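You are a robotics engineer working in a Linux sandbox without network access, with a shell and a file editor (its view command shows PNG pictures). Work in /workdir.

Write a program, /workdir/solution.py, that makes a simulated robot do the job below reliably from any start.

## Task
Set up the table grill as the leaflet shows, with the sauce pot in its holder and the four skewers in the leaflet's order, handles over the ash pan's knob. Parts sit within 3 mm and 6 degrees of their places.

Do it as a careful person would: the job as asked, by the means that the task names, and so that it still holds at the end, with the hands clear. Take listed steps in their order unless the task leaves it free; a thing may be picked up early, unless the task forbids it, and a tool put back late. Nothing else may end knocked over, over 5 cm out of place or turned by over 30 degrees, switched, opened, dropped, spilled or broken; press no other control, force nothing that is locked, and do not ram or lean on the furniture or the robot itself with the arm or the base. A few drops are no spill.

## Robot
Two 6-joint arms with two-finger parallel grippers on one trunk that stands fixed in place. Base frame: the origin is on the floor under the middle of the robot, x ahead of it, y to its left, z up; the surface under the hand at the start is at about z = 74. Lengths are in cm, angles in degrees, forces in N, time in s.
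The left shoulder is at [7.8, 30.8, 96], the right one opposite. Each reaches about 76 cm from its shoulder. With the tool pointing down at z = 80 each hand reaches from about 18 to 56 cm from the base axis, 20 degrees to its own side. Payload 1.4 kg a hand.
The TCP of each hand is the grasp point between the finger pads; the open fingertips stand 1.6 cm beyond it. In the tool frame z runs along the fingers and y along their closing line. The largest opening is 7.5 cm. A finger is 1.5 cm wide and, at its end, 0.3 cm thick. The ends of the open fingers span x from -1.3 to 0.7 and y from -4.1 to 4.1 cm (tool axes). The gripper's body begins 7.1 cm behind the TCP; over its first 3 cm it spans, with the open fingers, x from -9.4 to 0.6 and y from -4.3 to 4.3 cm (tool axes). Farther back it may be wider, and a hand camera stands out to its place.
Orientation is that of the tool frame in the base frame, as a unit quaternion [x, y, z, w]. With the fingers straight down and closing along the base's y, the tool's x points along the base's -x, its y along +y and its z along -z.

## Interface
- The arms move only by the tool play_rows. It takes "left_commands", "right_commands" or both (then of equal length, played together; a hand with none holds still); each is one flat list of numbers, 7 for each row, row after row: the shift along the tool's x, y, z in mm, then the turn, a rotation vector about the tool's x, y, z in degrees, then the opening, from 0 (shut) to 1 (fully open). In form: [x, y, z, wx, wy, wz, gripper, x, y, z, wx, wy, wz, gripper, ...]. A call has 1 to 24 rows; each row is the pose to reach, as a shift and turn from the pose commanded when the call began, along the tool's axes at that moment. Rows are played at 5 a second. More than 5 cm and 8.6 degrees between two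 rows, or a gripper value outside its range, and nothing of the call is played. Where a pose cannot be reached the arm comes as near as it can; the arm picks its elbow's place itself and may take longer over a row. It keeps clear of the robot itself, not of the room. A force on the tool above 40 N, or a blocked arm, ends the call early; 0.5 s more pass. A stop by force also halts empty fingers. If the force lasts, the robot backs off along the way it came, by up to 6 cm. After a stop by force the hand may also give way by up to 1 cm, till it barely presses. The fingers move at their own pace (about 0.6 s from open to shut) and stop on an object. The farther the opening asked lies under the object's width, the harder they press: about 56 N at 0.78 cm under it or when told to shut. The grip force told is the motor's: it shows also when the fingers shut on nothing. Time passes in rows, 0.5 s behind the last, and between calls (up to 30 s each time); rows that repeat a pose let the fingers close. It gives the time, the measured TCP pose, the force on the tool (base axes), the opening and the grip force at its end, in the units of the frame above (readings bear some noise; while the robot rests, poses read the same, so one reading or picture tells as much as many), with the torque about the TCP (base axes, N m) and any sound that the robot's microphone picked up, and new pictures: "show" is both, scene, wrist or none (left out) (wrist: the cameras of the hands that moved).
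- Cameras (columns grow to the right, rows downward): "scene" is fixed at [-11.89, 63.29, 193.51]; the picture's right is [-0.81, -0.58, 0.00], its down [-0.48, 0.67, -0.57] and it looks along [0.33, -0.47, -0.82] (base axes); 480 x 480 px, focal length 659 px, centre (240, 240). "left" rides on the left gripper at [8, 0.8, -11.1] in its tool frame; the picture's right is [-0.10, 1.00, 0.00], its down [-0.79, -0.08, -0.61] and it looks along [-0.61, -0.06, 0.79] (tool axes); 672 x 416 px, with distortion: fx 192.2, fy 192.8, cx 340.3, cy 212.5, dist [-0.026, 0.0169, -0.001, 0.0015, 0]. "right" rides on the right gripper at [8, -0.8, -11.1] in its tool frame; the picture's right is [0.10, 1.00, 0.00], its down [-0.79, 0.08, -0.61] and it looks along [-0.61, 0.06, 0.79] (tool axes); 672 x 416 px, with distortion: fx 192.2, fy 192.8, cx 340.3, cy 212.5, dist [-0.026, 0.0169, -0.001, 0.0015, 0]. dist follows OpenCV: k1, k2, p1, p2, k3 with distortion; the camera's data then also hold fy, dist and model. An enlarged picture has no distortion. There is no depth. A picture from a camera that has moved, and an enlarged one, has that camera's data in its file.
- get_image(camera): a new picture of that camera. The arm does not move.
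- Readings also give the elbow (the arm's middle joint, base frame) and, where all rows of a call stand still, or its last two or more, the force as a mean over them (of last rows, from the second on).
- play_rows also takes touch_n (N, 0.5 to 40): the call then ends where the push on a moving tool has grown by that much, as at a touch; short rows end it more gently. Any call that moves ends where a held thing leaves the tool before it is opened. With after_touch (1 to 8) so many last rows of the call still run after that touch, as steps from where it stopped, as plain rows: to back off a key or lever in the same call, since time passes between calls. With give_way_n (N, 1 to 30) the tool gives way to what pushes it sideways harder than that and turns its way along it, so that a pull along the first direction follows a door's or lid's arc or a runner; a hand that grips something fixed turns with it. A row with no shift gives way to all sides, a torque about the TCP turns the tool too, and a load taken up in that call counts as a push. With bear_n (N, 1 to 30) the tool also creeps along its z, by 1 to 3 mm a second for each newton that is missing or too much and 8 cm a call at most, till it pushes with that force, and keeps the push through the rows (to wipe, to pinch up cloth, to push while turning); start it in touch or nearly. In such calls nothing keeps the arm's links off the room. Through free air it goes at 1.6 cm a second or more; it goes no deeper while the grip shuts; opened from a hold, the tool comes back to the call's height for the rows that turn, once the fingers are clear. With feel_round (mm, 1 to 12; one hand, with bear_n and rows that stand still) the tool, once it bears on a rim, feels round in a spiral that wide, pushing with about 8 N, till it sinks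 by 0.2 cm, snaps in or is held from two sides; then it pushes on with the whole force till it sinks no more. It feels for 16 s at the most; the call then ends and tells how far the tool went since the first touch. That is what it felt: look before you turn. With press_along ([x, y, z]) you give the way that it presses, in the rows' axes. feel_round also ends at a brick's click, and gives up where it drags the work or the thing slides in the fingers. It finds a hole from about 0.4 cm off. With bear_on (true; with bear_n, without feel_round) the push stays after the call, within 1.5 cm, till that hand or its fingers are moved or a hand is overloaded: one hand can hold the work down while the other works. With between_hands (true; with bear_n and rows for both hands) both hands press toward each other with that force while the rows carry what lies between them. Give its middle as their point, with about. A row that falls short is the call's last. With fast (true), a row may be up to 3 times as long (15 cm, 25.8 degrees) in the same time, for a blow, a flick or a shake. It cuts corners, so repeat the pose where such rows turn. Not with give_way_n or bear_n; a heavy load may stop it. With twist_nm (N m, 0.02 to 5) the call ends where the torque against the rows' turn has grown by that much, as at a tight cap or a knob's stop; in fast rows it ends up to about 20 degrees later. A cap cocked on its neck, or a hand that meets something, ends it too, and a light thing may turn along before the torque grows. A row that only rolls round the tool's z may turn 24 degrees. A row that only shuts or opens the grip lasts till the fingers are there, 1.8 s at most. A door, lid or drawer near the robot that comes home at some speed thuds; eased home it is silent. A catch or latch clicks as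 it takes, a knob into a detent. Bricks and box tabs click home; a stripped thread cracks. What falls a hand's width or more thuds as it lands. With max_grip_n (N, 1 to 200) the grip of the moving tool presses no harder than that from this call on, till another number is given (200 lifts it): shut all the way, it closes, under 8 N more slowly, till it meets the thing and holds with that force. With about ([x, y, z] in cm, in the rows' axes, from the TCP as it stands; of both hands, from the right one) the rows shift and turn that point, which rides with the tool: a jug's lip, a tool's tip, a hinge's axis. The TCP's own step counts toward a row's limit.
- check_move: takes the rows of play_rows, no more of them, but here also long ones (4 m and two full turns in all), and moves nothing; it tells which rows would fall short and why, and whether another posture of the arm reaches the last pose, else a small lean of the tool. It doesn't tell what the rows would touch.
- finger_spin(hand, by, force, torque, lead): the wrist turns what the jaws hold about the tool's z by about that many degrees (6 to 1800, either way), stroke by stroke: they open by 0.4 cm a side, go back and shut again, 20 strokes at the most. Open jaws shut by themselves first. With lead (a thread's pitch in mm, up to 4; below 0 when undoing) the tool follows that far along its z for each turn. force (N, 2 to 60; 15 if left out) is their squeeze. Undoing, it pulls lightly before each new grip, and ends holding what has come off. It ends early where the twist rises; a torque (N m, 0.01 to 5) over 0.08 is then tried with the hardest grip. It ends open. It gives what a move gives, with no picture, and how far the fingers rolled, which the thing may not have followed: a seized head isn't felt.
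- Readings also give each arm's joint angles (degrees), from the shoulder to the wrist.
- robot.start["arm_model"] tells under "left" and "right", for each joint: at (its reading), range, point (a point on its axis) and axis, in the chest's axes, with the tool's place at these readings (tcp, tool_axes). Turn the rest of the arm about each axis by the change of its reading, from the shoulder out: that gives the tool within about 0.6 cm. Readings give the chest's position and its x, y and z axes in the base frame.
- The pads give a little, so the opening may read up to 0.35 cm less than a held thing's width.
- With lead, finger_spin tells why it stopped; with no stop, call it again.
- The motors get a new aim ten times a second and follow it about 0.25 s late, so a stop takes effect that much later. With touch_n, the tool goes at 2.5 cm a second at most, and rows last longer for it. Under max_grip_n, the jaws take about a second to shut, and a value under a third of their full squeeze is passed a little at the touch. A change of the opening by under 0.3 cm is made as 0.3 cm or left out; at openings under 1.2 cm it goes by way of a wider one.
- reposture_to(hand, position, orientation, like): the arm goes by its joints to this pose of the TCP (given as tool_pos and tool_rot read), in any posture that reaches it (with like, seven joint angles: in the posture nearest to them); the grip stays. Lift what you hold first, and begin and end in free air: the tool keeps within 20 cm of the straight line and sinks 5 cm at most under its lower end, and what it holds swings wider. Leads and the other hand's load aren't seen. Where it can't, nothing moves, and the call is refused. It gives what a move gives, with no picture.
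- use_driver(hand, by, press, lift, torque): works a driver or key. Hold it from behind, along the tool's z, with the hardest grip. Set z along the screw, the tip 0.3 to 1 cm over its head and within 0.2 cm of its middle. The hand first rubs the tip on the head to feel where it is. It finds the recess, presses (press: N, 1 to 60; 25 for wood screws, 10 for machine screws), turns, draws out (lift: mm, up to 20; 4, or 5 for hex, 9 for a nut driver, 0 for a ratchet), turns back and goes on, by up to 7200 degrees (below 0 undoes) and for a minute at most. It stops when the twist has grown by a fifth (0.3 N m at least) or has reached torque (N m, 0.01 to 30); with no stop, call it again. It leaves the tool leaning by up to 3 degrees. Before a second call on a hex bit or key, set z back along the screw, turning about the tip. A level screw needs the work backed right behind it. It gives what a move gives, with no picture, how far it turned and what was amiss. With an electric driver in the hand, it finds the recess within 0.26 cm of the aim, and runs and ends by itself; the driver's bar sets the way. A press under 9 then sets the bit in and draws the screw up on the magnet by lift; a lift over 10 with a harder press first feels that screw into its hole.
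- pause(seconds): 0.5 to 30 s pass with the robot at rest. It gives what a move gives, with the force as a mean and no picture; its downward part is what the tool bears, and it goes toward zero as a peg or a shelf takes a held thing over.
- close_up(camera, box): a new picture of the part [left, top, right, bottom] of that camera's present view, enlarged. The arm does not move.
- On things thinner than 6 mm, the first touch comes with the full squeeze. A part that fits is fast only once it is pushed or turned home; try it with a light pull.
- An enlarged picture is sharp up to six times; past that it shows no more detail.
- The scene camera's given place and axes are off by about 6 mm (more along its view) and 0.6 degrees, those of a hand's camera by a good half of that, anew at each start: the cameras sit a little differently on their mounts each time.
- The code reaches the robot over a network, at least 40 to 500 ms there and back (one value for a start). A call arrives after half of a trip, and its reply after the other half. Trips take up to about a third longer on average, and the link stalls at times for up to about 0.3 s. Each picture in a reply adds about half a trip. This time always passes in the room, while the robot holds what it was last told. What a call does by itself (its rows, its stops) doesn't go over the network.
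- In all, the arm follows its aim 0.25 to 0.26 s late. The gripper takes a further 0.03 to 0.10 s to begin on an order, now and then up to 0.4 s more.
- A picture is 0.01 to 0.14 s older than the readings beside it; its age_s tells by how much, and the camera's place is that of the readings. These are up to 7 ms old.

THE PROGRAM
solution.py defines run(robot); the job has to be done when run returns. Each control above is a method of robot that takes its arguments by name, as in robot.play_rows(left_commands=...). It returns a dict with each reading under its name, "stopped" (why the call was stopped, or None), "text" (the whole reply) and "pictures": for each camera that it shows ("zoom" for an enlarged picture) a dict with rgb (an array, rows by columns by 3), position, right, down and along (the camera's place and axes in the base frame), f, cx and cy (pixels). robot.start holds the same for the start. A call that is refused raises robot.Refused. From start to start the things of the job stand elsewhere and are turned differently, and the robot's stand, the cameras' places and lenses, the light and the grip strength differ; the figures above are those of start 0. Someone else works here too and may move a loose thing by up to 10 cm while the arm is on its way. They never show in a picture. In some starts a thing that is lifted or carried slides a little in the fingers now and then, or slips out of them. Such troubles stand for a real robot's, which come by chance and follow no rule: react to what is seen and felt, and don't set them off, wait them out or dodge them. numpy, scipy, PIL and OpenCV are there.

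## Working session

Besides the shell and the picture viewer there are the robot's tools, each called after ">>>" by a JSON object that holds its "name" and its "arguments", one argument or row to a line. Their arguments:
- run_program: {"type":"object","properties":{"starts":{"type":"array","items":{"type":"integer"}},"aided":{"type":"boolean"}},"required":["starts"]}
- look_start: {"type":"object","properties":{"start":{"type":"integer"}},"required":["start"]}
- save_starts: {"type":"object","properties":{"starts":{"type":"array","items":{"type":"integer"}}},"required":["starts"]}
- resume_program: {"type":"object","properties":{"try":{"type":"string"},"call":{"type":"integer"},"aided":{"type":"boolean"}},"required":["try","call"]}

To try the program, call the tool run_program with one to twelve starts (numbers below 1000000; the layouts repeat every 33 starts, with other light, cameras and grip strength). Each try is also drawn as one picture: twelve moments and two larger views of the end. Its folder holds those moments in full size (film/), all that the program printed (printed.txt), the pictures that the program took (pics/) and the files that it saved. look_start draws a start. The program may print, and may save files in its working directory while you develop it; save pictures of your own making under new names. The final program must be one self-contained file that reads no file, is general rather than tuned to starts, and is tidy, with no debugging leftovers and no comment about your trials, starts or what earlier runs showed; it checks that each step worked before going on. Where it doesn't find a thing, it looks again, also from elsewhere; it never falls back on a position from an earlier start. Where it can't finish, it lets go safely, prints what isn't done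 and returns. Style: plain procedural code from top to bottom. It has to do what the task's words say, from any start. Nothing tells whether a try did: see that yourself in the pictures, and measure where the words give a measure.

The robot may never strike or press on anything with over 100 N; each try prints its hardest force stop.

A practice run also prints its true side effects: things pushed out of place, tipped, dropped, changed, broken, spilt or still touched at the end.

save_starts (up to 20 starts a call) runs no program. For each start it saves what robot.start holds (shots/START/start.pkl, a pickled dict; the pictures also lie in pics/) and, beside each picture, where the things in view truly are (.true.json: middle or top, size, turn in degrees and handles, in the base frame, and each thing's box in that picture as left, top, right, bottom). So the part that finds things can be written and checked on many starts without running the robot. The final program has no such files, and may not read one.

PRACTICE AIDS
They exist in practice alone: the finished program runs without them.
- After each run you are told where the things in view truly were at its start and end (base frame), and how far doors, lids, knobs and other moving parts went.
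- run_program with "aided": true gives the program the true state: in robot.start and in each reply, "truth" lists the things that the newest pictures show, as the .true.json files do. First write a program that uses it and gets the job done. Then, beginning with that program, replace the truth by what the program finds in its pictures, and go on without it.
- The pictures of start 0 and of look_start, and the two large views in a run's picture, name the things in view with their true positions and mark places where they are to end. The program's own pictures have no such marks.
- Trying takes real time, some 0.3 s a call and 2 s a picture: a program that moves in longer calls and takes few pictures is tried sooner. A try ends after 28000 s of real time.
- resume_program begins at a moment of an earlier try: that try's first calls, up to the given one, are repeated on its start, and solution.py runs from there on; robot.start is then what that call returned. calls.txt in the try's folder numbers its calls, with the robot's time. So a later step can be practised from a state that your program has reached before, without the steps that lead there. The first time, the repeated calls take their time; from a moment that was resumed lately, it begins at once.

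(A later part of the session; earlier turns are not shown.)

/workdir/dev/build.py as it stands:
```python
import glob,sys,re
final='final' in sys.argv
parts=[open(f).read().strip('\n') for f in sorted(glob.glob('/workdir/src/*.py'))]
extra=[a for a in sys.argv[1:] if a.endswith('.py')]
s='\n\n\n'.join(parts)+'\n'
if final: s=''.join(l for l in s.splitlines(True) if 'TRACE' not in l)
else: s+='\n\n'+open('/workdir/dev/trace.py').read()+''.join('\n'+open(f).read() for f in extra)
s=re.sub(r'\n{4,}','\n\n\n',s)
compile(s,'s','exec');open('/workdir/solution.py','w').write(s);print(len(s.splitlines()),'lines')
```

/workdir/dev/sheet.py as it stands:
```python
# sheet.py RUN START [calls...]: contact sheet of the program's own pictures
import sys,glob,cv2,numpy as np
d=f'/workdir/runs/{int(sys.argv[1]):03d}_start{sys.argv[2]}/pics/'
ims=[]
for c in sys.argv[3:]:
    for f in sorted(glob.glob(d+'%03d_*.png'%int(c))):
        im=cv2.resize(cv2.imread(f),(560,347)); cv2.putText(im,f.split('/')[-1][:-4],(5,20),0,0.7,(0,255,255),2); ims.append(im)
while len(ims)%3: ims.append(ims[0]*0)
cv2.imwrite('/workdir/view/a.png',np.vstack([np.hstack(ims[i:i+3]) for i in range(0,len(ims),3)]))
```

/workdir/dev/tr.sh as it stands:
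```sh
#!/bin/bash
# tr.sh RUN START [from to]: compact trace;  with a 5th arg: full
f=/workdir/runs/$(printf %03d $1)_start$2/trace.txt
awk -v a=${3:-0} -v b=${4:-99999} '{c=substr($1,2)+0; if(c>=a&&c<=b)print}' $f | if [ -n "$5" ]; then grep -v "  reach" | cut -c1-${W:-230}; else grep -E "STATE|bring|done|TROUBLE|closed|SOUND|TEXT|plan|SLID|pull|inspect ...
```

View /workdir/view/a.png

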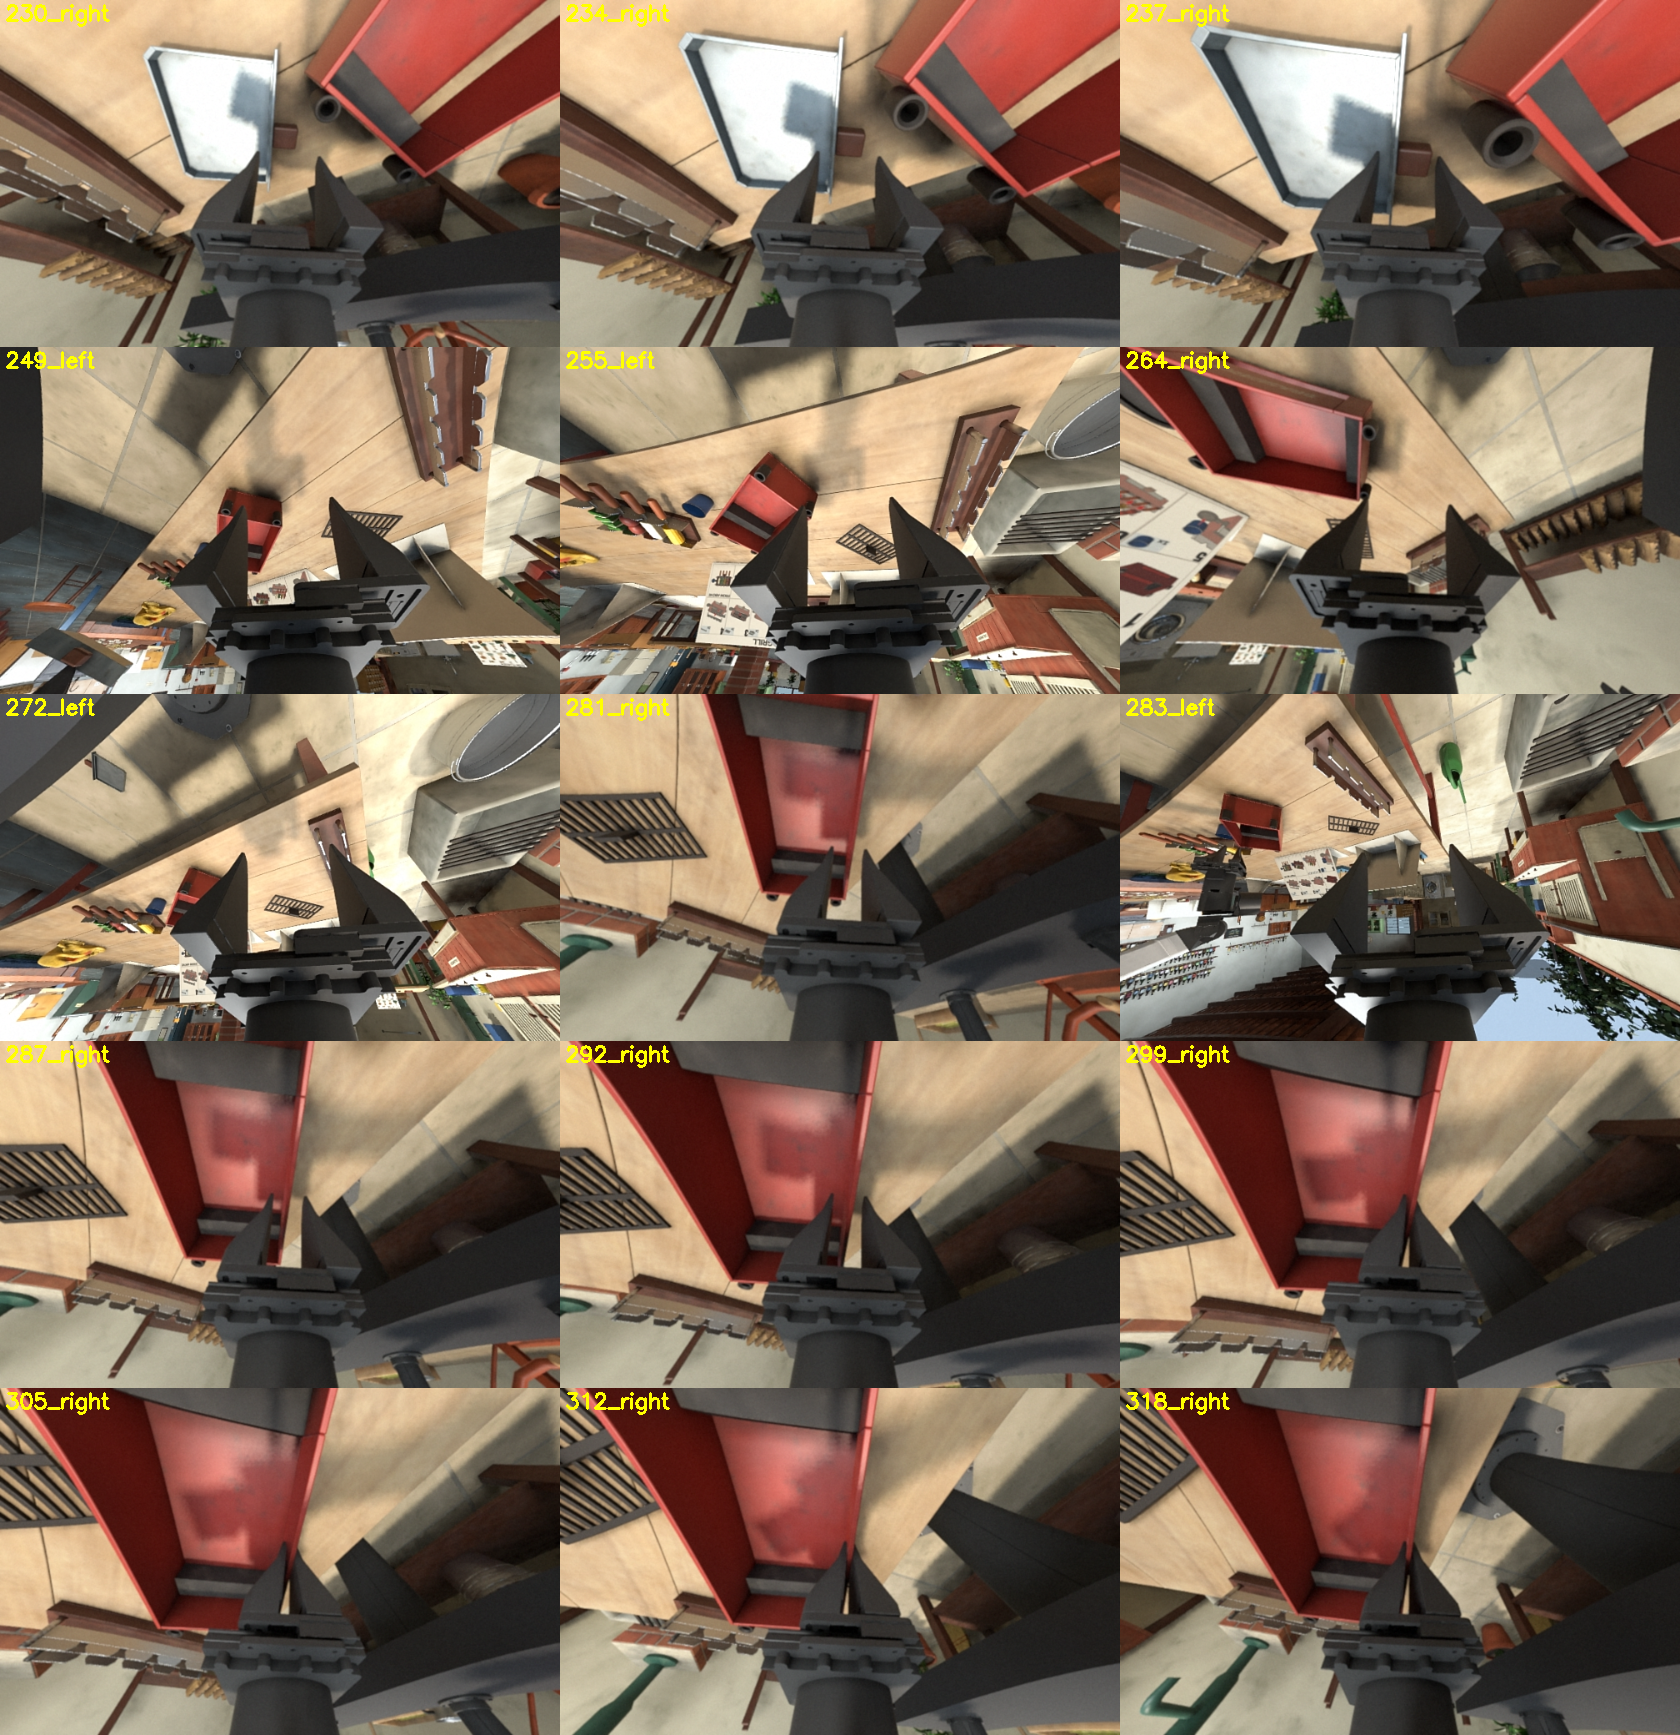

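```bash
cd /workdir && python3 dev/build.py && grep -n "TRACE" src/*.py | cut -c1-200
```

```text
2434 lines
src/f_see.py:239:        TRACE('  locate', name, 'share %.2f colour %.2f length %d' % (share, colour, length), poses[name][:3, 3], '%.0f' % yaw_of(poses[name]))
src/f_see.py:242:        if name == "leaflet": TRACE('  legible', best_reading(views, poses[name]))
src/h_move.py:77:        TRACE('  reach', miss(job, hand, T), read_pose(job.reply, hand)[:3, 3] - job.aim[hand][:3, 3])
src/h_move.py:90:        TRACE('  ease', miss(job, hand, T), (tool_pose(job, hand)[:3, 3] - T[:3, 3]) @ where(job, "grill")[:3, :3])
src/i_look.py:77:    TRACE('  register', k, best[0], to_six(inv(view["guess"]) @ best[1]))
src/i_look.py:99:    if gap(found[0][1], job.place[name])[0] > 1 or name in RAILS and best > found[0][0]: TRACE('  RIVAL', name, np.array([t[0] for t in found]), to_six(inv(found[0][1]) @ job.place[na
src/i_look.py:132:    if better: TRACE('  SLID', name, np.array([t[0] for t in found]), to_six(job.place[name] @ inv(held)))
src/i_look.py:147:    TRACE('  blade', name, flat_share, edge_share, sums[:, 1])
src/i_look.py:207:    TRACE_LOOK(job, views, shares, focus)
src/i_look.py:263:    TRACE('mount', hand, to_six(poses["tips"]), shares)
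src/i_look.py:283:    TRACE_SAVE('survey', job, (near, far))
src/i_look.py:332:        TRACE('order', misfit, order)
src/j_work.py:19:        TRACE('home', base, held_by(job, hand), rise, left)
src/j_work.py:46:    TRACE('closed', name, width, off)
src/j_work.py:81:        TRACE('  down', depth, tool_pose(job, hand)[2, 3] - goal(job, hand, None, spot)[2, 3])
src/j_work.py:118:    TRACE('caught', x, y)
src/j_work.py:240:        TRACE('push', beyond, lag, to_six(job.place["ash pan"]))
src/j_work.py:296:        TRACE('drag', n, to_six(inv(T) @ where(job, "grill")), 'lag', to_six(inv(job.aim[hand]) @ read_pose(job.reply, hand)), swing, job.reply[hand + "_force"])
src/j_work.py:314:    TRACE('plan', len(way), to_six(way[-1]), [m[:2] for m in moves])
src/j_work.py:354:    TRACE('pull', best[0], best[1], to_six(inv(here) @ best[2]), best[3])
src/z_run.py:18:    start = {**start, "pictures": start.get("pictures") if start["t"] < 1 else {h: robot.get_image(camera=h)["pictures"][h] for h in SIDE}}  # TRACE
src/z_run.py:22:    TRACE_START(job)
src/z_run.py:38:    job.views = []  # TRACE
src/z_run.py:57:    TRACE('bring', name, cost, hand, grasp["number"], spot is None)
src/z_run.py:88:    TRACE('inspected', *[f'{name[:5]} {misplacement(job, name)}' for name in PARTS if job.on[name] == "grill"])
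src/z_run.py:98:    TRACE_STATE(job, name)
src/z_run.py:111:        TRACE('done', name, misplacement(job, name) if job.on[name] == "grill" else None)
src/z_run.py:149:        TRACE('TROUBLE', setback, '' if isinstance(setback, RuntimeError) else __import__('traceback').format_exc())
src/z_run.py:163:    TRACE_RESUME(job)
```

>>> {"name": "run_program", "arguments": {
  "starts": [304,308],
  "aided": true
}}

```text
start 304: the program ran to its end; ended at 1297 s after 605 calls; force stops 0; side effects: none; picture: runs/040_start304/film.png
truly, at the start (base frame, cm): table grill middle [56.6, -8.4, 78.6], turned 83.0 degrees; ash pan middle [43.1, 18.3, 75.4], turned -90.0 degrees; fire grate middle [61.3, 21.3, 75.6], turned -106.0 degrees; notched rail middle [52.6, 43.4, 77.4], turned 0.0 degrees; notched rail middle [52.6, 39.0, 77.4], turned 0.0 degrees; sausage skewer middle [45.1, -43.3, 77.3], turned -86.0 degrees; maize skewer middle [44.5, -33.7, 77.3], turned -86.0 degrees; pepper skewer middle [45.4, -48.1, 77.3], turned -86.0 degrees; cheese skewer middle [44.8, -38.5, 77.3], turned -86.0 degrees; sauce pot middle [34.9, -7.8, 76.2], turned 171.0 degrees; rail stand middle [52.6, 41.2, 75.0], turned -90.0 degrees; skewer rest middle [48.4, -40.7, 76.3], turned -86.0 degrees
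truly, at the end (base frame, cm): table grill middle [45.0, -10.4, 78.6], turned -81.0 degrees; ash pan middle [42.3, -7.6, 76.8], turned -81.0 degrees; fire grate middle [44.5, -7.4, 80.2], turned -81.0 degrees; notched rail middle [49.4, -6.7, 84.0], turned -81.0 degrees; notched rail middle [39.6, -8.3, 84.0], turned -81.0 degrees; sausage skewer middle [39.7, -1.0, 85.7], turned -80.0 degrees; maize skewer middle [40.7, -5.6, 85.7], turned -81.0 degrees; pepper skewer middle [41.5, -10.3, 85.7], turned -80.0 degrees; cheese skewer middle [42.2, -15.1, 85.7], turned -81.0 degrees; sauce pot middle [47.1, -23.1, 81.2], turned -123.0 degrees; rail stand middle [52.0, 41.2, 75.0], turned -90.0 degrees; skewer rest middle [48.4, -40.7, 76.3], turned -87.0 degrees
The grill is set up.

start 308: the program ran to its end; ended at 2036 s after 857 calls; force stops 1, the hardest at 40 N; side effects: none; picture: runs/040_start308/film.png
truly, at the start (base frame, cm): table grill middle [56.9, -20.0, 78.6], turned -1.0 degrees; ash pan middle [50.8, 7.5, 75.4], turned 89.0 degrees; fire grate middle [74.5, 6.6, 75.6], turned 40.0 degrees; notched rail middle [54.3, 29.3, 77.4], turned 0.0 degrees; notched rail middle [54.3, 24.9, 77.4], turned 0.0 degrees; sausage skewer middle [47.9, -58.6, 77.3], turned -124.0 degrees; maize skewer middle [53.3, -50.7, 77.3], turned -124.0 degrees; pepper skewer middle [45.2, -62.6, 77.3], turned -124.0 degrees; cheese skewer middle [50.6, -54.7, 77.3], turned -124.0 degrees; sauce pot middle [46.2, -7.2, 76.2], turned 2.0 degrees; rail stand middle [54.3, 27.1, 75.0], turned -90.0 degrees; skewer rest middle [52.1, -58.6, 76.3], turned -124.0 degrees
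truly, at the end (base frame, cm): table grill middle [50.8, -19.5, 78.6], turned -63.0 degrees; ash pan middle [47.5, -17.8, 76.8], turned -63.0 degrees; fire grate middle [49.4, -16.9, 80.2], turned -63.0 degrees; notched rail middle [53.8, -14.5, 84.0], turned -63.0 degrees; notched rail middle [45.0, -19.0, 84.0], turned -63.0 degrees; sausage skewer middle [43.1, -11.8, 85.8], turned -63.0 degrees; maize skewer middle [45.1, -16.2, 85.8], turned -63.0 degrees; pepper skewer middle [47.4, -20.4, 85.8], turned -63.0 degrees; cheese skewer middle [49.7, -24.7, 85.8], turned -63.0 degrees; sauce pot middle [56.7, -31.0, 81.2], turned -28.0 degrees; skewer rest middle [52.1, -58.6, 76.3], turned -124.0 degrees; rail stand middle [52.8, 27.2, 75.0], turned -90.0 degrees
Setback: the skewer rest is not to be found
Setback: the right arm was stopped: stopped in row 1 (right hand): the force on the tool passed its limit at 40 N (the readings are from after the stop); the commanded pose is now the measured one
Setback: the fingers do not get round the pot
Setback: the sausage is not seen where it was
Setback: the pepper is not seen where it was
Setback: the cheese is not seen where it was
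The grill is set up.
```

```bash
cd /workdir && dev/tr.sh 40 308 | head -90
```

```text
[64 175 165] TROUBLE the skewer rest is not to be found 
[75 197 187] STATE ash pan
[75 197 217] plan 7 [ 51.11 -16.99  74.     0.     0.   -59.1 ] [('pot', 'right'), ('ash pan', 'left')]
[88 254 258] closed pot 4.70 [-0.09 -0.08 -0.16 -0.09 -0.3   0.06]
[122 341 331] closed ash pan 2.76 [-0.04 -0.16  0.2   0.25 -0.15  0.13]
[159 428 405] closed grill 0.38 [-0.03 -0.17  0.12 -0.19 -0.11  0.25]
[191 497 487] done ash pan None
[191 497 487] STATE ash pan
[191 497 490] plan 1 [ 50.55 -17.71  74.     0.     0.   -61.74] []
[191 497 490] bring ash pan 0.31 right 6 True
[214 557 528] closed ash pan 3.55 [-0.15  0.04  0.12  0.08 -0.02  0.27]
[250 628 594] done ash pan [ 0.02 -3.66  0.    0.12]
[250 628 594] STATE ash pan
[270 679 634] done ash pan [ 0.12 -0.    0.    0.04]
[270 679 635] STATE ash pan
[270 679 635] STATE grate
[270 679 635] bring grate inf left 0 True
[270 679 635] pull 1.97 left [ -5.74   4.25   1.46  72.95 118.06 -30.23] [-9.85 -1.74  0.  ]
[289 740 682] done grate None
[289 740 682] STATE grate
[295 751 693] STATE grate
[295 751 694] bring grate inf left 0 True
[295 751 694] pull 1.29 left [ -7.4    4.11   1.54  84.26 119.55 -29.03] [-5.64 -2.05  0.  ]
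[312 802 734] done grate None
[312 802 734] STATE grate
[317 811 743] STATE grate
[317 811 744] bring grate 10.39 left 17 False
[331 846 770] closed grate 3.96 [ 0.18 -0.08 -0.02 -0.24  0.05 -0.11]
[338 866 790]   SLID grate [0.36 0.84 0.59 0.5 ] [ 0.35 -0.    0.41  0.11 -5.07 -0.35]
[348 888 808] done grate None
[348 888 808] STATE grate
[348 888 808] bring grate 1.40 right 4 True
[364 930 835] TEXT ['stopped in row 1 (right hand): the force on the tool passed its limit at 40 N (the readings are from after the stop); the commanded pose is now the m
[364 932 835] TROUBLE the right arm was stopped: stopped in row 1 (right hand): the force on the tool passed its limit at 40 N (the readings are from after the stop); the
[366 938 843] STATE grate
[366 938 843] bring grate 1.76 right 5 True
[383 976 874] closed grate 0.77 [ 0.02  0.16 -0.05 -0.14  0.24 -0.19]
[392 994 902]   SLID grate [0.39 0.72 0.4  0.5 ] [ 0.31  0.    0.35 -0.24 -2.57  0.01]
[423 1063 975] done grate [ 0.2  -0.05  0.11  0.35]
[423 1063 975] STATE grate
[429 1078 987] inspected ash p [ 0.16 -0.01  0.02  0.16] grate [ 0.09 -0.06  0.1   0.03]
[429 1078 987] STATE grate
[429 1078 987] STATE first rail
[429 1078 987] bring first rail 2.19 left 16 True
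[443 1114 1012] closed first rail 0.29 [-0.05 -0.08 -0.07  0.08 -0.02  0.18]
[487 1206 1120] done first rail [0.02 0.03 0.05 0.12]
[487 1206 1120] STATE first rail
[487 1206 1120] STATE second rail
[487 1206 1121] bring second rail 2.80 left 5 True
[502 1239 1143] closed second rail 0.26 [ 0.07 -0.1   0.1   0.04  0.1   0.15]
[533 1305 1229] done second rail [0.09 0.01 0.04 0.13]
[533 1305 1229] STATE second rail
[533 1305 1229] STATE pot
[533 1305 1229] bring pot 2.61 right 1 True
[555 1361 1295] TROUBLE the fingers do not get round the pot 
[557 1368 1301] STATE pot
[557 1368 1302] bring pot 2.58 right 5 True
[571 1402 1329] closed pot 4.75 [-0.18  0.08 -0.13 -0.21 -0.15 -0.04]
[598 1457 1393] done pot [0.01 0.07 0.14 1.45]
[598 1457 1393] STATE first rail
[618 1499 1431] closed first rail 0.29 [-0.02  0.01  0.07  1.92  0.03 -0.15]
[631 1521 1466] done first rail [ 0.02 -0.08  0.06  2.19]
[631 1521 1466] STATE first rail
[631 1521 1466] STATE pot
[631 1521 1466] STATE sausage
[637 1537 1480] inspected ash p [ 0.09  0.01 -0.    0.01] grate [ 0.09 -0.06  0.12  0.24] first [0.03 0.02 0.08 0.25] secon [0.12 0.02 0.01 0.4 ] pot [0.05 0.07 0.11 2.51
[637 1537 1480] STATE sausage
[637 1537 1480] bring sausage 0.75 right 53 True
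[642 1551 1491] TROUBLE the sausage is not seen where it was 
[644 1559 1495] STATE sausage
[644 1559 1495] bring sausage 0.00 right 20 True
[656 1584 1517] closed sausage 1.49 [-0.02 -0.11 -0.26 -0.01 -0.17 -0.03]
[681 1635 1573] done sausage [-0.07  0.01  0.01  0.15]
[681 1635 1573] STATE sausage
[681 1635 1573] STATE maize
[681 1635 1573] bring maize 0.69 right 26 True
[693 1661 1593] closed maize 1.44 [ 0.07 -0.01  0.09  0.16  0.23  0.13]
[701 1679 1613]   SLID maize [0.29 0.64 0.4  0.39] [ 0.28  0.02 -0.94  0.08  6.24  0.09]
[735 1751 1692] done maize [-0.01 -0.14  0.02  0.54]
[735 1751 1692] STATE maize
[735 1751 1692] STATE pepper
[735 1751 1692] bring pepper 0.75 right 52 True
[740 1764 1701] TROUBLE the pepper is not seen where it was 
[742 1772 1706] STATE pepper
[742 1772 1706] bring pepper 0.00 right 19 True
[761 1816 1739] closed pepper 1.49 [-0.12  0.02 -0.09 -0.01 -0.32  0.17]
[792 1880 1815] done pepper [ 0.06  0.03 -0.02  0.76]
[792 1880 1815] STATE pepper
[792 1880 1815] STATE cheese
[792 1880 1815] bring cheese 3.00 right 29 True
```

```bash
cd /workdir && dev/tr.sh 40 304 | head -30; grep -n "grate" runs/040_start304/trace.txt | head -40 | cut -c1-200
```

```text
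[25 54 64] STATE ash pan
[25 54 68] plan 17 [ 45.57  -7.04  74.     0.     0.   -76.32] [('pot', 'right')]
[37 102 100] closed pot 4.70 [ 0.04 -0.01  0.11  0.09  0.01 -0.16]
[76 181 179] closed grill 0.38 [ 0.16  0.02  0.04 -0.02  0.08  0.  ]
[126 300 314] closed grill 0.38 [-0.12  0.08 -0.01 -0.08 -0.11  0.09]
[144 333 352] done ash pan None
[144 333 352] STATE ash pan
[144 333 354] plan 1 [ 46.04  -7.09  74.     0.     0.   -79.18] []
[144 333 354] bring ash pan 2.48 left 2 True
[160 375 383] closed ash pan 3.55 [ 0.09 -0.08  0.07  0.24  0.01 -0.1 ]
[202 451 472] done ash pan [ 0.18 -3.66  0.    0.17]
[202 451 472] STATE ash pan
[222 498 508] done ash pan [ 0.04 -0.01  0.    0.13]
[222 498 508] STATE ash pan
[222 498 508] STATE grate
[222 498 508] bring grate 2.35 left 15 True
[237 535 533] closed grate 3.97 [ 0.01 -0.2   0.19  0.11  0.17 -0.01]
[282 629 629] done grate [ 0.04 -0.01  0.12  0.14]
[282 629 629] STATE grate
[292 654 649] inspected ash p [-0.22 -0.02  0.    0.11] grate [0.01 0.01 0.11 0.16]
[292 654 649] STATE grate
[292 654 649] STATE first rail
[292 654 650] bring first rail 0.80 left 20 True
[305 686 675] closed first rail 0.29 [ 0.05  0.01  0.02 -0.02 -0.27 -0.03]
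[349 769 781] done first rail [0.02 0.07 0.06 0.22]
[349 769 781] STATE first rail
[349 769 781] STATE second rail
[349 769 782] bring second rail 1.47 left 22 True
[363 801 803] closed second rail 0.29 [-0.16 -0.06  0.04  0.02 -0.27  0.1 ]
[394 862 883] done second rail [0.08 0.05 0.04 0.21]
22:[25 54 56]   locate grate share 0.83 colour 0.76 length 8192 [62.05 21.67 74.  ] 75
23:[25 54 56]   locate grate share 0.69 colour 0.68 length 7911 [61.09 18.16 74.  ] 75
24:[25 54 56]   locate grate share 0.65 colour 0.58 length 8145 [63.06 25.88 74.  ] 75
98:[107 259 281] look 16 r corr 0.22 0.6 *grill 0.75/6028 skewe 0.26/1007 grate 0.42/557 sausa 0.48/692 peppe 0.35/927 
101:[117 286 302] look 17 rl corr 0.22 0.4 *grill 0.72/10849 grate 0.46/10771 
154:[194 438 461] look 31 lr corr 0.16 0.4 *grill 0.74/7548 *ash p 0.76/6844 grate 0.43/2669  | ash pan true [ 0.16 -6.12  3.3 ] err [-0.09  0.06 -0.03] yaw -0.3 tilt 1 est 0.6
169:[222 498 508] STATE grate
170:[222 498 508] bring grate 2.35 left 15 True
172:[229 518 521] look 36 l corr 0.69 0.5 *grate 0.84/16622 
175:[233 528 527] look 37 l corr 0.23 0.2 *grate 0.86/15611 
176:[233 528 527] home grate None 3.60 [0.3  0.25]
178:[236 533 531] look 38 l corr 0.15 0.1 *grate 0.88/13349 
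179:[236 533 531] home grate None 0 [0.21 0.19]
180:[237 535 533] closed grate 3.97 [ 0.01 -0.2   0.19  0.11  0.17 -0.01]
183:[246 555 554] look 39 lr corr 0.56 0.4 *grill 0.63/5875 *grate 0.83/13769  | grate true [ -1.17 -11.28  11.7 ] err [0.   0.01 0.13] yaw -0.8 tilt 3 est 2.3
188:[254 578 574] look 40 lr corr 0.30 0.2 *grill 0.79/8038 *grate 0.79/13723  | grate true [-0.14 -0.31 11.4 ] err [0.05 0.11 0.09] yaw -0.9 tilt 1 est 0.8
189:[254 578 574] home grill grate 5.60 [0.23 0.36]
193:[260 590 586] look 41 lr corr 0.16 0.2 *grill 0.79/7965 *grate 0.79/13721  | grate true [ 0.11 -0.04 11.2 ] err [-0.01  0.07  0.09] yaw 0.1 tilt 0 est 0.1
194:[260 590 586] home grill grate 5.60 [0.12 0.5 ]
196:[264 596 593] look 42 lr corr 0.11 0.1 *grill 0.76/10681 *grate 0.81/19375  | grate true [ 0.24  0.14 10.  ] err [0.01 0.02 0.1 ] yaw -0.1 tilt 1 est 0.6
197:[264 596 593] home grill grate 3.60 [0.32 0.43]
201:[270 609 607] look 43 lr corr 0.09 0.1 *grill 0.79/9654 *grate 0.78/8410  | grate true [-0.02 -0.22  6.2 ] err [-0.01  0.09  0.09] yaw -0.2 tilt 0 est 0.2
202:[270 609 607] home grill grate 0.35 [0.16 0.25]
206:[276 620 621] look 44 lr corr 0.05 0.1 *grill 0.77/9714 *grate 0.76/9237  | grate true [ 0.01 -0.02  6.3 ] err [0.01 0.04 0.08] yaw -0.1 tilt 0 est 0.3
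207:[276 620 621] home grill grate 0.35 [0.04 0.17]
208:[282 629 629] look 45 lr corr 0.18 0.3 *grill 0.77/12144 *grate 0.77/16404  | grate true [ 0.01 -0.02  6.2 ] err [0.03 0.02 0.09] yaw -0.1 tilt 0 est 0.1
209:[282 629 629] done grate [ 0.04 -0.01  0.12  0.14]
210:[282 629 629] STATE grate
213:[292 654 649] look 46 rl corr 0.22 0.6 *grill 0.75/9686 *ash p 0.67/3744 *grate 0.66/12106 secon 0.47/700  | ash pan true [-0.14 -2.23  2.8 ] err [-0.08  0.07  0.  ] yaw 0.1 tilt 0 est 0.0 | grate
214:[292 654 649] inspected ash p [-0.22 -0.02  0.    0.11] grate [0.01 0.01 0.11 0.16]
215:[292 654 649] STATE grate
312:[441 963 978] inspected ash p [-0.21 -0.01  0.    0.06] grate [0.02 0.02 0.09 0.07] first [0.05 0.07 0.11 0.37] secon [0.1  0.05 0.   0.47] pot [-0.13 -0.02  0.09  2.06]
431:[603 1287 1303] inspected ash p [-0.2  -0.01 -0.01  0.04] grate [0.02 0.03 0.1  0.09] first [0.07 0.08 0.08 0.3 ] secon [0.07 0.05 0.03 0.47] pot [-0.13  0.05 -0.01  1.9 ] sausa [ 0.02 -0.16  0.02
```

```bash
cd /workdir && W=170 dev/tr.sh 40 308 0 76 full | head -120
```

```text
[12 24 19] mount left [ 0.63  0.41 -0.47  0.   -0.   -0.  ] {'tips': (np.float64(0.7927143712080621), np.float64(2216.913976759659))}
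[25 53 40] mount right [ 0.29  0.44  0.4  -0.    0.    0.  ] {'tips': (np.float64(0.8296321707746149), np.float64(2084.781839663392))}
[25 53 43]   locate grill share 0.83 colour 0.83 length 3473 [ 55.93 -19.37  74.  ] 1
[25 53 43]   locate grill share 0.62 colour 0.82 length 3255 [ 57.98 -21.16  74.  ] -4
[25 53 43]   locate grill share 0.49 colour 0.83 length 4181 [ 57.71 -20.84  74.  ] 177
[25 53 43]   locate grill share 0.65 colour 0.82 length 4199 [ 55.91 -19.23  74.  ] -179
[25 53 46]   locate grill share 0.58 colour 0.72 length 3475 [ 57.6  -19.17  74.  ] -0
[25 53 46]   locate grill share 0.78 colour 0.76 length 3691 [ 55.06 -19.62  74.  ] -0
[25 53 46]   locate grill share 0.40 colour 0.67 length 2494 [ 60.4  -19.09  74.  ] 0
[25 53 46]   locate grill share 0.44 colour 0.76 length 3971 [ 57.46 -18.99  74.  ] 179
[25 53 46]   register 0 0.86 [ 0.06 -0.13 -0.02  0.38 -0.08 -0.09]
[25 53 46]   register 0 0.75 [ 0.11 -0.21 -0.4   0.93 -0.21  1.57]
[25 53 51]   locate ash pan share 0.77 colour 0.70 length 5966 [55.66  7.99 74.  ] 90
[25 53 51]   locate ash pan share 0.58 colour 0.61 length 6112 [43.44  8.04 74.  ] -90
[25 53 51]   locate ash pan share 0.41 colour 0.72 length 5947 [51.03 12.21 74.  ] 180
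[25 53 55]   locate rail stand share 0.77 colour 0.55 length 3264 [54.34 27.64 74.  ] -179
[25 53 55]   locate rail stand share 0.77 colour 0.57 length 3290 [54.34 27.74 74.  ] 1
[25 53 56]   locate rail stand share 0.57 colour 0.53 length 3248 [55.41 27.75 74.  ] -180
[25 53 57]   locate skewer rest share 0.50 colour 0.37 length 6182 [ 54.45 -59.27  74.  ] -122
[25 53 58]   locate skewer rest share 0.34 colour 0.36 length 5995 [ 53.57 -63.26  74.  ] -116
[25 53 58]   locate skewer rest share 0.33 colour 0.39 length 5823 [ 56.41 -57.42  74.  ] -118
[25 53 59]   locate grate share 0.11 colour 0.58 length 12423 [ 29.75 -29.07  74.01] 91
[25 53 59]   locate grate share 0.11 colour 0.59 length 12145 [ 29.71 -32.28  74.  ] 91
[25 53 59]   locate grate share 0.12 colour 0.53 length 11677 [ 29.72 -17.32  74.  ] 90
[25 53 60]   locate pot share 0.88 colour 0.77 length 1013 [47.06 -7.46 74.  ] 0
[25 53 60]   locate pot share 0.87 colour 0.77 length 1019 [47.05 -7.47 74.  ] -12
[25 53 60]   locate pot share 0.18 colour 0.00 length 229 [82.8 25.  74. ] 12
[25 53 61]   locate leaflet share 0.68 colour 0.60 length 570 [ 93.82 -35.65  74.  ] -96
[25 53 61]   legible (np.float64(0.664686264950539), ('sausage', 'maize', 'pepper', 'cheese'))
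[25 53 61]   locate leaflet share 0.24 colour 0.20 length 1972 [60.   2.8 74. ] -58
[25 53 61]   legible (np.float64(31.760170620013575), ('cheese', 'pepper', 'maize', 'sausage'))
[25 53 61]   locate leaflet share 0.30 colour 0.19 length 1290 [64.41  3.43 74.  ] -53
[25 53 61]   legible (np.float64(29.365369046383357), ('cheese', 'maize', 'pepper', 'sausage'))
[25 53 61]   locate first rail share 0.69 colour 0.50 length 3207 [54.42 25.3  74.49] 1
[25 53 61]   locate first rail share 0.58 colour 0.50 length 2221 [54.38 29.51 74.48] 1
[25 53 62]   locate second rail share 0.54 colour 0.50 length 2020 [54.36 29.52 74.5 ] 1
[25 53 63]   locate sausage share 0.62 colour 0.51 length 1082 [ 54.69 -64.22  75.46] -123
[25 53 63]   locate sausage share 0.44 colour 0.50 length 1931 [ 51.52 -51.92  75.39] -32
[25 53 63]   locate sausage share 0.47 colour 0.00 length 858 [ 55.03 -64.4   75.45] 57
[25 53 65]   locate maize share 0.55 colour 0.59 length 1275 [ 59.38 -54.61  75.61] -123
[25 53 65]   locate maize share 0.40 colour 0.00 length 1166 [ 60.07 -55.14  75.45] 56
[25 53 65]   locate maize share 0.30 colour 0.37 length 1163 [ 58.54 -56.7   75.41] -135
[25 53 67]   locate pepper share 0.60 colour 0.56 length 1779 [ 51.5  -68.4   75.47] -122
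[25 53 67]   locate pepper share 0.49 colour 0.00 length 1722 [ 51.89 -68.79  75.41] 56
[25 53 67]   locate pepper share 0.44 colour 0.00 length 1851 [ 50.93 -67.81  75.44] 57
[25 53 69]   locate cheese share 0.67 colour 0.64 length 1347 [ 56.66 -58.95  75.59] -123
[25 53 69]   locate cheese share 0.12 colour 0.00 length 1802 [41.56 46.33 75.38] -145
[25 53 69]   locate cheese share 0.12 colour 0.00 length 1582 [39.91 46.84 75.34] -101
[32 92 95]   register 5 0.68 [-0.4   0.44 -0.18 -1.47  0.16  0.47]
[32 92 96]   locate skewer rest share 0.26 colour 0.40 length 2224 [ 51.71 -58.84  74.  ] -134
[32 92 96]   locate skewer rest share 0.24 colour 0.30 length 1894 [ 54.54 -55.79  74.  ] -135
[32 92 97]   locate skewer rest share 0.15 colour 0.28 length 3824 [ 46.78 -54.75  74.  ] 61
[38 107 109]   register 5 0.72 [ 0.9  -1.23 -0.15  0.16  1.25  0.15]
[38 107 111]   locate skewer rest share 0.34 colour 0.50 length 1381 [ 59.92 -56.73  74.  ] -35
[38 107 111]   locate skewer rest share 0.13 colour 0.43 length 2144 [ 50.05 -49.98  74.  ] -34
[38 107 111]   locate skewer rest share 0.34 colour 0.35 length 1543 [ 61.69 -56.81  74.  ] -37
[46 131 126]   register 0 0.76 [-0.07 -0.56 -0.68  0.48  0.29 -0.11]
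[46 131 128]   locate skewer rest share 0.33 colour 0.11 length 4893 [39.38 18.87 73.99] -89
[46 131 128]   locate skewer rest share 0.25 colour 0.01 length 1291 [58.72 18.14 74.  ] 95
[46 131 128]   locate skewer rest share 0.42 colour 0.10 length 3095 [29.25 19.17 74.  ] -90
[51 142 136]   register 0 0.78 [ 0.11  0.6   0.14 -0.47  0.32  0.11]
[51 142 137]   locate skewer rest share 0.40 colour 0.17 length 2844 [75.44  7.97 74.  ] 43
[51 142 138]   locate skewer rest share 0.33 colour 0.17 length 2867 [73.18  5.75 74.  ] 44
[51 142 138]   locate skewer rest share 0.27 colour 0.11 length 3271 [70.15  3.29 74.  ] 42
[59 163 152]   register 0 0.74 [ 0.17  1.22  0.42 -0.48 -0.56 -0.48]
[59 163 154]   locate skewer rest share 0.21 colour 0.53 length 744 [71.49 36.82 74.  ] -148
[59 163 154]   locate skewer rest share 0.25 colour 0.10 length 1391 [63.19 32.52 74.  ] 92
[59 163 154]   locate skewer rest share 0.23 colour 0.12 length 1662 [60.28 30.64 74.  ] 141
[64 175 164]   register 5 0.58 [ 0.93 -1.2  -0.58  0.32 -0.49  0.08]
[64 175 165]   locate skewer rest share 0.34 colour 0.46 length 3946 [ 55.17 -59.35  74.  ] -117
[64 175 165]   locate skewer rest share 0.15 colour 0.20 length 5909 [ 35.74 -47.49  74.  ] 60
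[64 175 165]   locate skewer rest share 0.19 colour 0.23 length 5323 [ 31.63 -49.07  74.  ] 78
[64 175 165] TROUBLE the skewer rest is not to be found 
[70 188 175]   register 0 0.73 [-0.05  0.74 -0.38  0.67  0.35 -0.42]
[70 188 177]   locate skewer rest share 0.62 colour 0.49 length 1781 [ 54.43 -59.7   74.  ] -122
[70 188 177]   locate skewer rest share 0.20 colour 0.29 length 1598 [ 55.98 -53.47  74.  ] -34
[70 188 178]   locate skewer rest share 0.17 colour 0.37 length 2774 [ 50.91 -55.76  74.  ] 28
[75 197 186]   register 0 0.74 [-0.09 -0.19  0.13 -0.28  0.09 -0.09]
[75 197 187]   locate grate share 0.76 colour 0.64 length 4269 [74.91  6.22 74.  ] 42
[75 197 187]   locate grate share 0.14 colour 0.42 length 10503 [ 32.81 -87.91  74.  ] 93
[75 197 187]   locate grate share 0.11 colour 0.36 length 10989 [ 32.54 -82.21  74.  ] 94
[75 197 187] order 0.68 ('sausage', 'maize', 'pepper', 'cheese')
[75 197 187] STATE ash pan
[75 197 217] plan 7 [ 51.11 -16.99  74.     0.     0.   -59.1 ] [('pot', 'right'), ('ash pan', 'left')]
```

```bash
cd /workdir && ls runs/039_start308/pics | grep png | awk -F_ '$1<200' | tr '\n' ' ' | sed 's/.png//g'; python3 dev/sheet.py 39 308 $(ls runs/039_start308/pics | grep -E "png" | awk -F_ '$1>20 && $1<48 {print $1+0}' | head -12)
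```

```text
000_left 000_right 000_scene 007_zoom 008_zoom 009_zoom 013_zoom 014_zoom 015_zoom 024_zoom 025_zoom 026_zoom 030_zoom 031_zoom 032_zoom 039_right 040_zoom 041_zoom 045_right 046_zoom 047_zoom 052_right 053_zoom 056_right 057_zoom 059_right 060_zoom 071_right 072_zoom 074_right 075_zoom 082_right 083_zoom 093_left 094_zoom 096_left 097_zoom 101_left 102_zoom 104_left 105_zoom 115_left 116_zoom 118_left 119_zoom 126_left 127_zoom 134_right 135_zoom 137_left 138_zoom 140_right 141_zoom 142_zoom 146_right 147_zoom 148_zoom 154_right 155_zoom 156_zoom 160_right 161_zoom 162_zoom 167_right 168_zoom 169_zoom 174_right 175_zoom 176_zoom 181_right 182_zoom 183_zoom 186_right 187_zoom 188_zoom 191_right 192_zoom 193_zoom 197_right 198_zoom 199_zoom 
```

View /workdir/view/a.png

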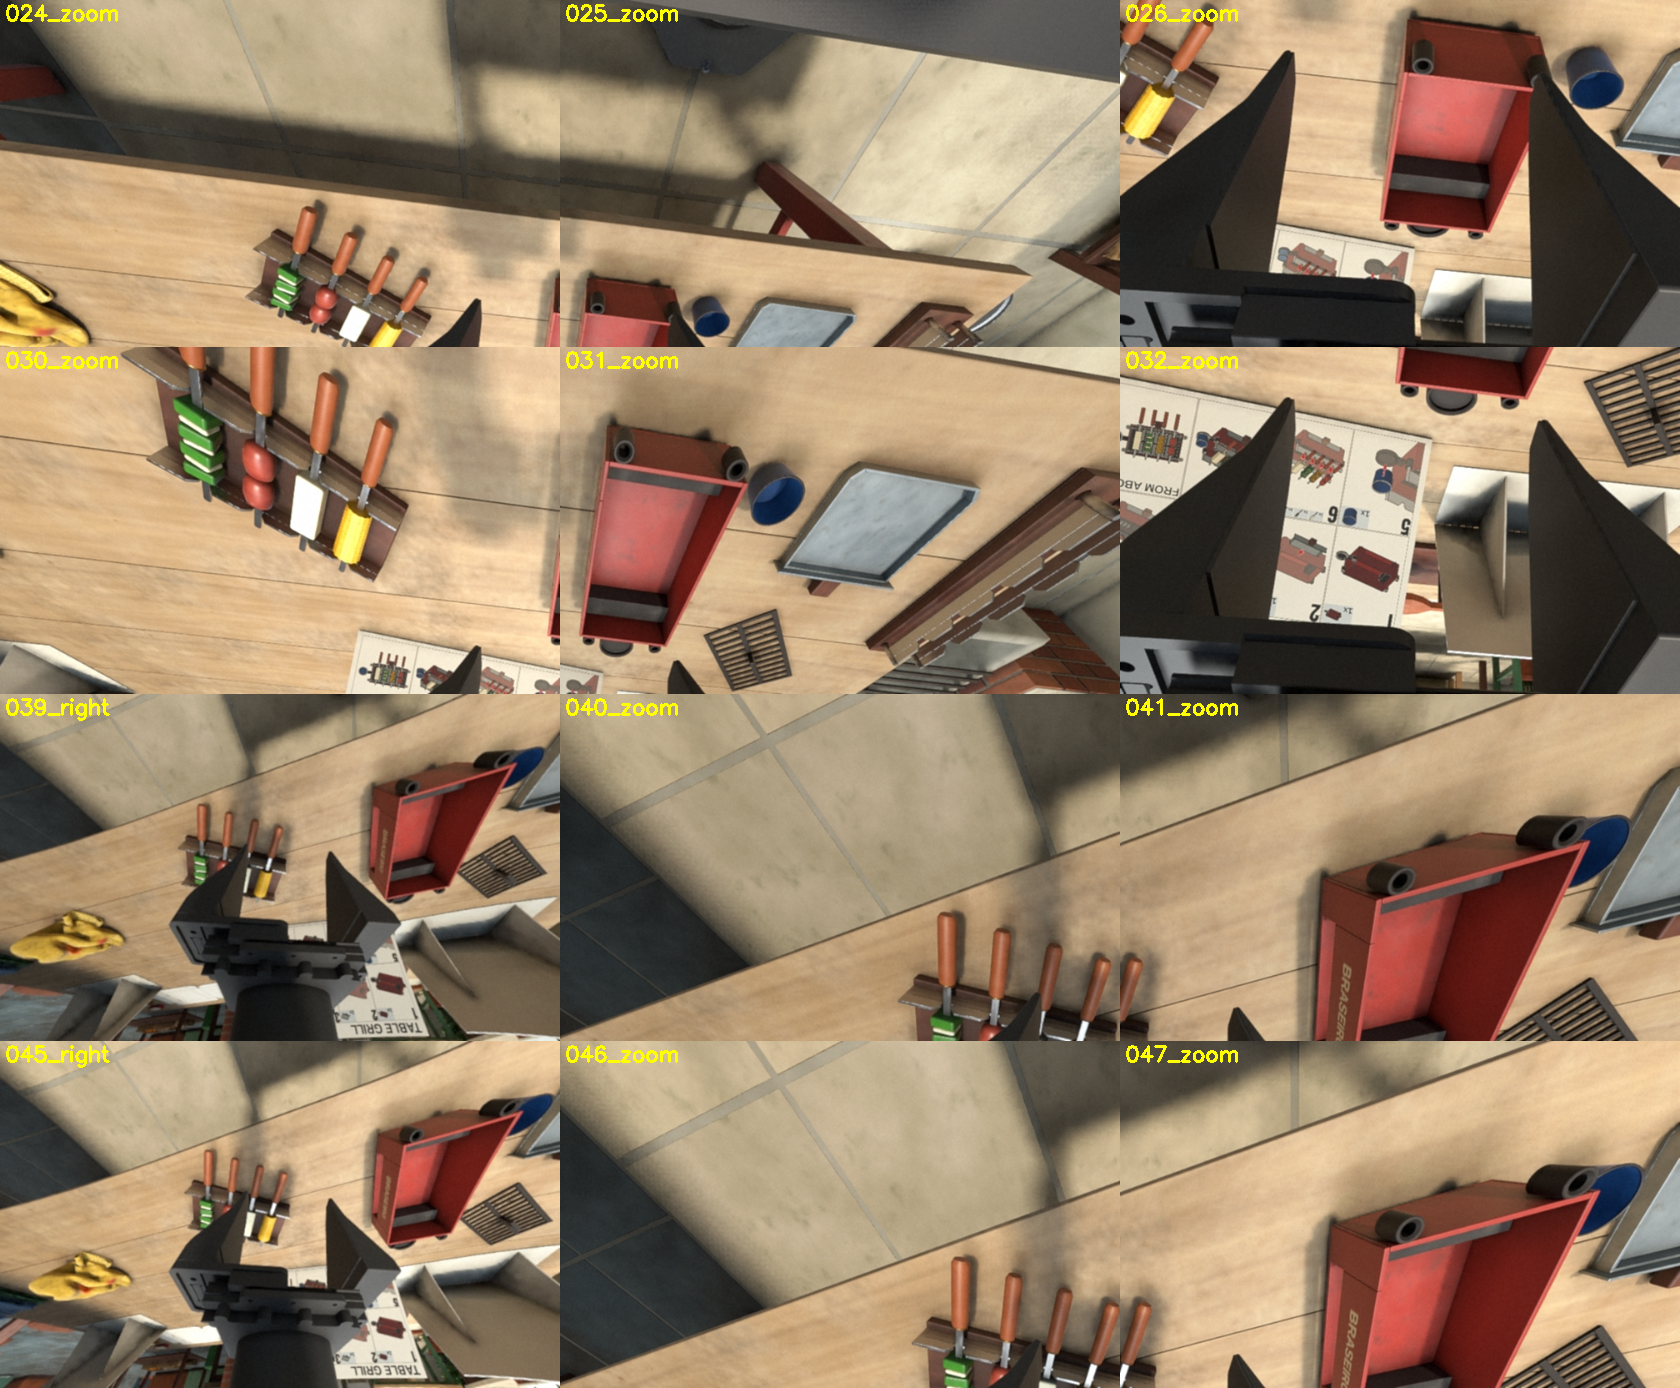

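```bash
cd /workdir && cat > solution.py <<'E'
def run(robot):
    s=robot.start
    print(s["text"][:1500])
    for h in ("right","left","scene"):
        r=robot.get_image(camera=h)
        print(h,[(t["name"],t.get("centre"),t.get("tilt")) for t in r.get("truth",[]) if "pan" in t["name"] or "grill" in t["name"]])
E
```

```text
(no output)
```

>>> {"name": "resume_program", "arguments": {
  "try": "039_start308",
  "call": 208,
  "aided": true
}}

```text
start 308: the program ran to its end; ended at 518 s after 3 calls; force stops 0; side effects: tg pan is still touched; picture: runs/041_start308/film.png
truly, at the start (base frame, cm): table grill middle [56.9, -20.0, 78.6], turned -1.0 degrees; ash pan middle [50.8, 7.5, 75.4], turned 89.0 degrees; fire grate middle [74.5, 6.6, 75.6], turned 40.0 degrees; notched rail middle [54.3, 29.3, 77.4], turned 0.0 degrees; notched rail middle [54.3, 24.9, 77.4], turned 0.0 degrees; sausage skewer middle [47.9, -58.6, 77.3], turned -124.0 degrees; maize skewer middle [53.3, -50.7, 77.3], turned -124.0 degrees; pepper skewer middle [45.2, -62.6, 77.3], turned -124.0 degrees; cheese skewer middle [50.6, -54.7, 77.3], turned -124.0 degrees; sauce pot middle [46.2, -7.2, 76.2], turned 2.0 degrees; rail stand middle [54.3, 27.1, 75.0], turned -90.0 degrees; skewer rest middle [52.1, -58.6, 76.3], turned -124.0 degrees
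truly, at the end (base frame, cm): table grill middle [52.3, -18.8, 78.6], turned -60.0 degrees; ash pan middle [46.9, 4.5, 79.1], turned -30.0 degrees; fire grate middle [74.5, 6.6, 75.6], turned 40.0 degrees; notched rail middle [54.3, 29.3, 77.4], turned 0.0 degrees; notched rail middle [54.3, 24.9, 77.4], turned 0.0 degrees; sausage skewer middle [47.9, -58.6, 77.3], turned -124.0 degrees; maize skewer middle [53.3, -50.7, 77.3], turned -124.0 degrees; pepper skewer middle [45.2, -62.6, 77.3], turned -124.0 degrees; cheese skewer middle [50.6, -54.7, 77.3], turned -124.0 degrees; sauce pot middle [48.3, -35.0, 76.2], turned -140.0 degrees; rail stand middle [54.3, 27.1, 75.0], turned -90.0 degrees
t: 517.0
left_tool_pos: [35.52, 46.71, 107.41]
left_tool_rot: [0.184, 0.915, -0.034, 0.358]
left_force: [-0.5, 0.1, 0.2]
left_ft_torque: [0.03, -0.04, 0.0]
left_opening: 7.46
left_gripper_force: 0.0
left_joint angles: [-40.4, -2.0, 0.0, 89.8, 66.0, 55.7, -54.9]
left_elbow: [6.79, 30.7, 122.41]
right_tool_pos: [44.29, 1.97, 82.38]
right_tool_rot: [0.962, -0.272, -0.009, -0.013]
right_force: [7.6, 7.8, -2.4]
right_ft_torque: [-0.07, -0.05, 0.0]
right_opening: 0.22
right_gripper_force: 58.2
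right_joint angles: [44.2, 54.7, 0.0, 59.8, 64.7, 88.3, -104.2]
right_elbow: [22.89, -13.61, 111.18]
right joints allow a turn about the tool's z of: [60.0, -10.0]
chest position: [-0.0, 0.02, 96.0]
chest axes: [[1.0, 0.0, 0.0], [0.0, 1.0, 0.0], [0.0, 0.0, 1.0]]
right [('table grill', [52.3, -18.8, 78.6], 0), ('ash pan', [46.9, 4.5, 79.1], 5)]
left [('table grill', [52.3, -18.8, 78.6], 0), ('ash pan', [46.9, 4.5, 79.1], 5)]
scene [('table grill', [52.3, -18.8, 78.6], 0), ('ash pan', [46.9, 4.5, 79.1], 5)]
```

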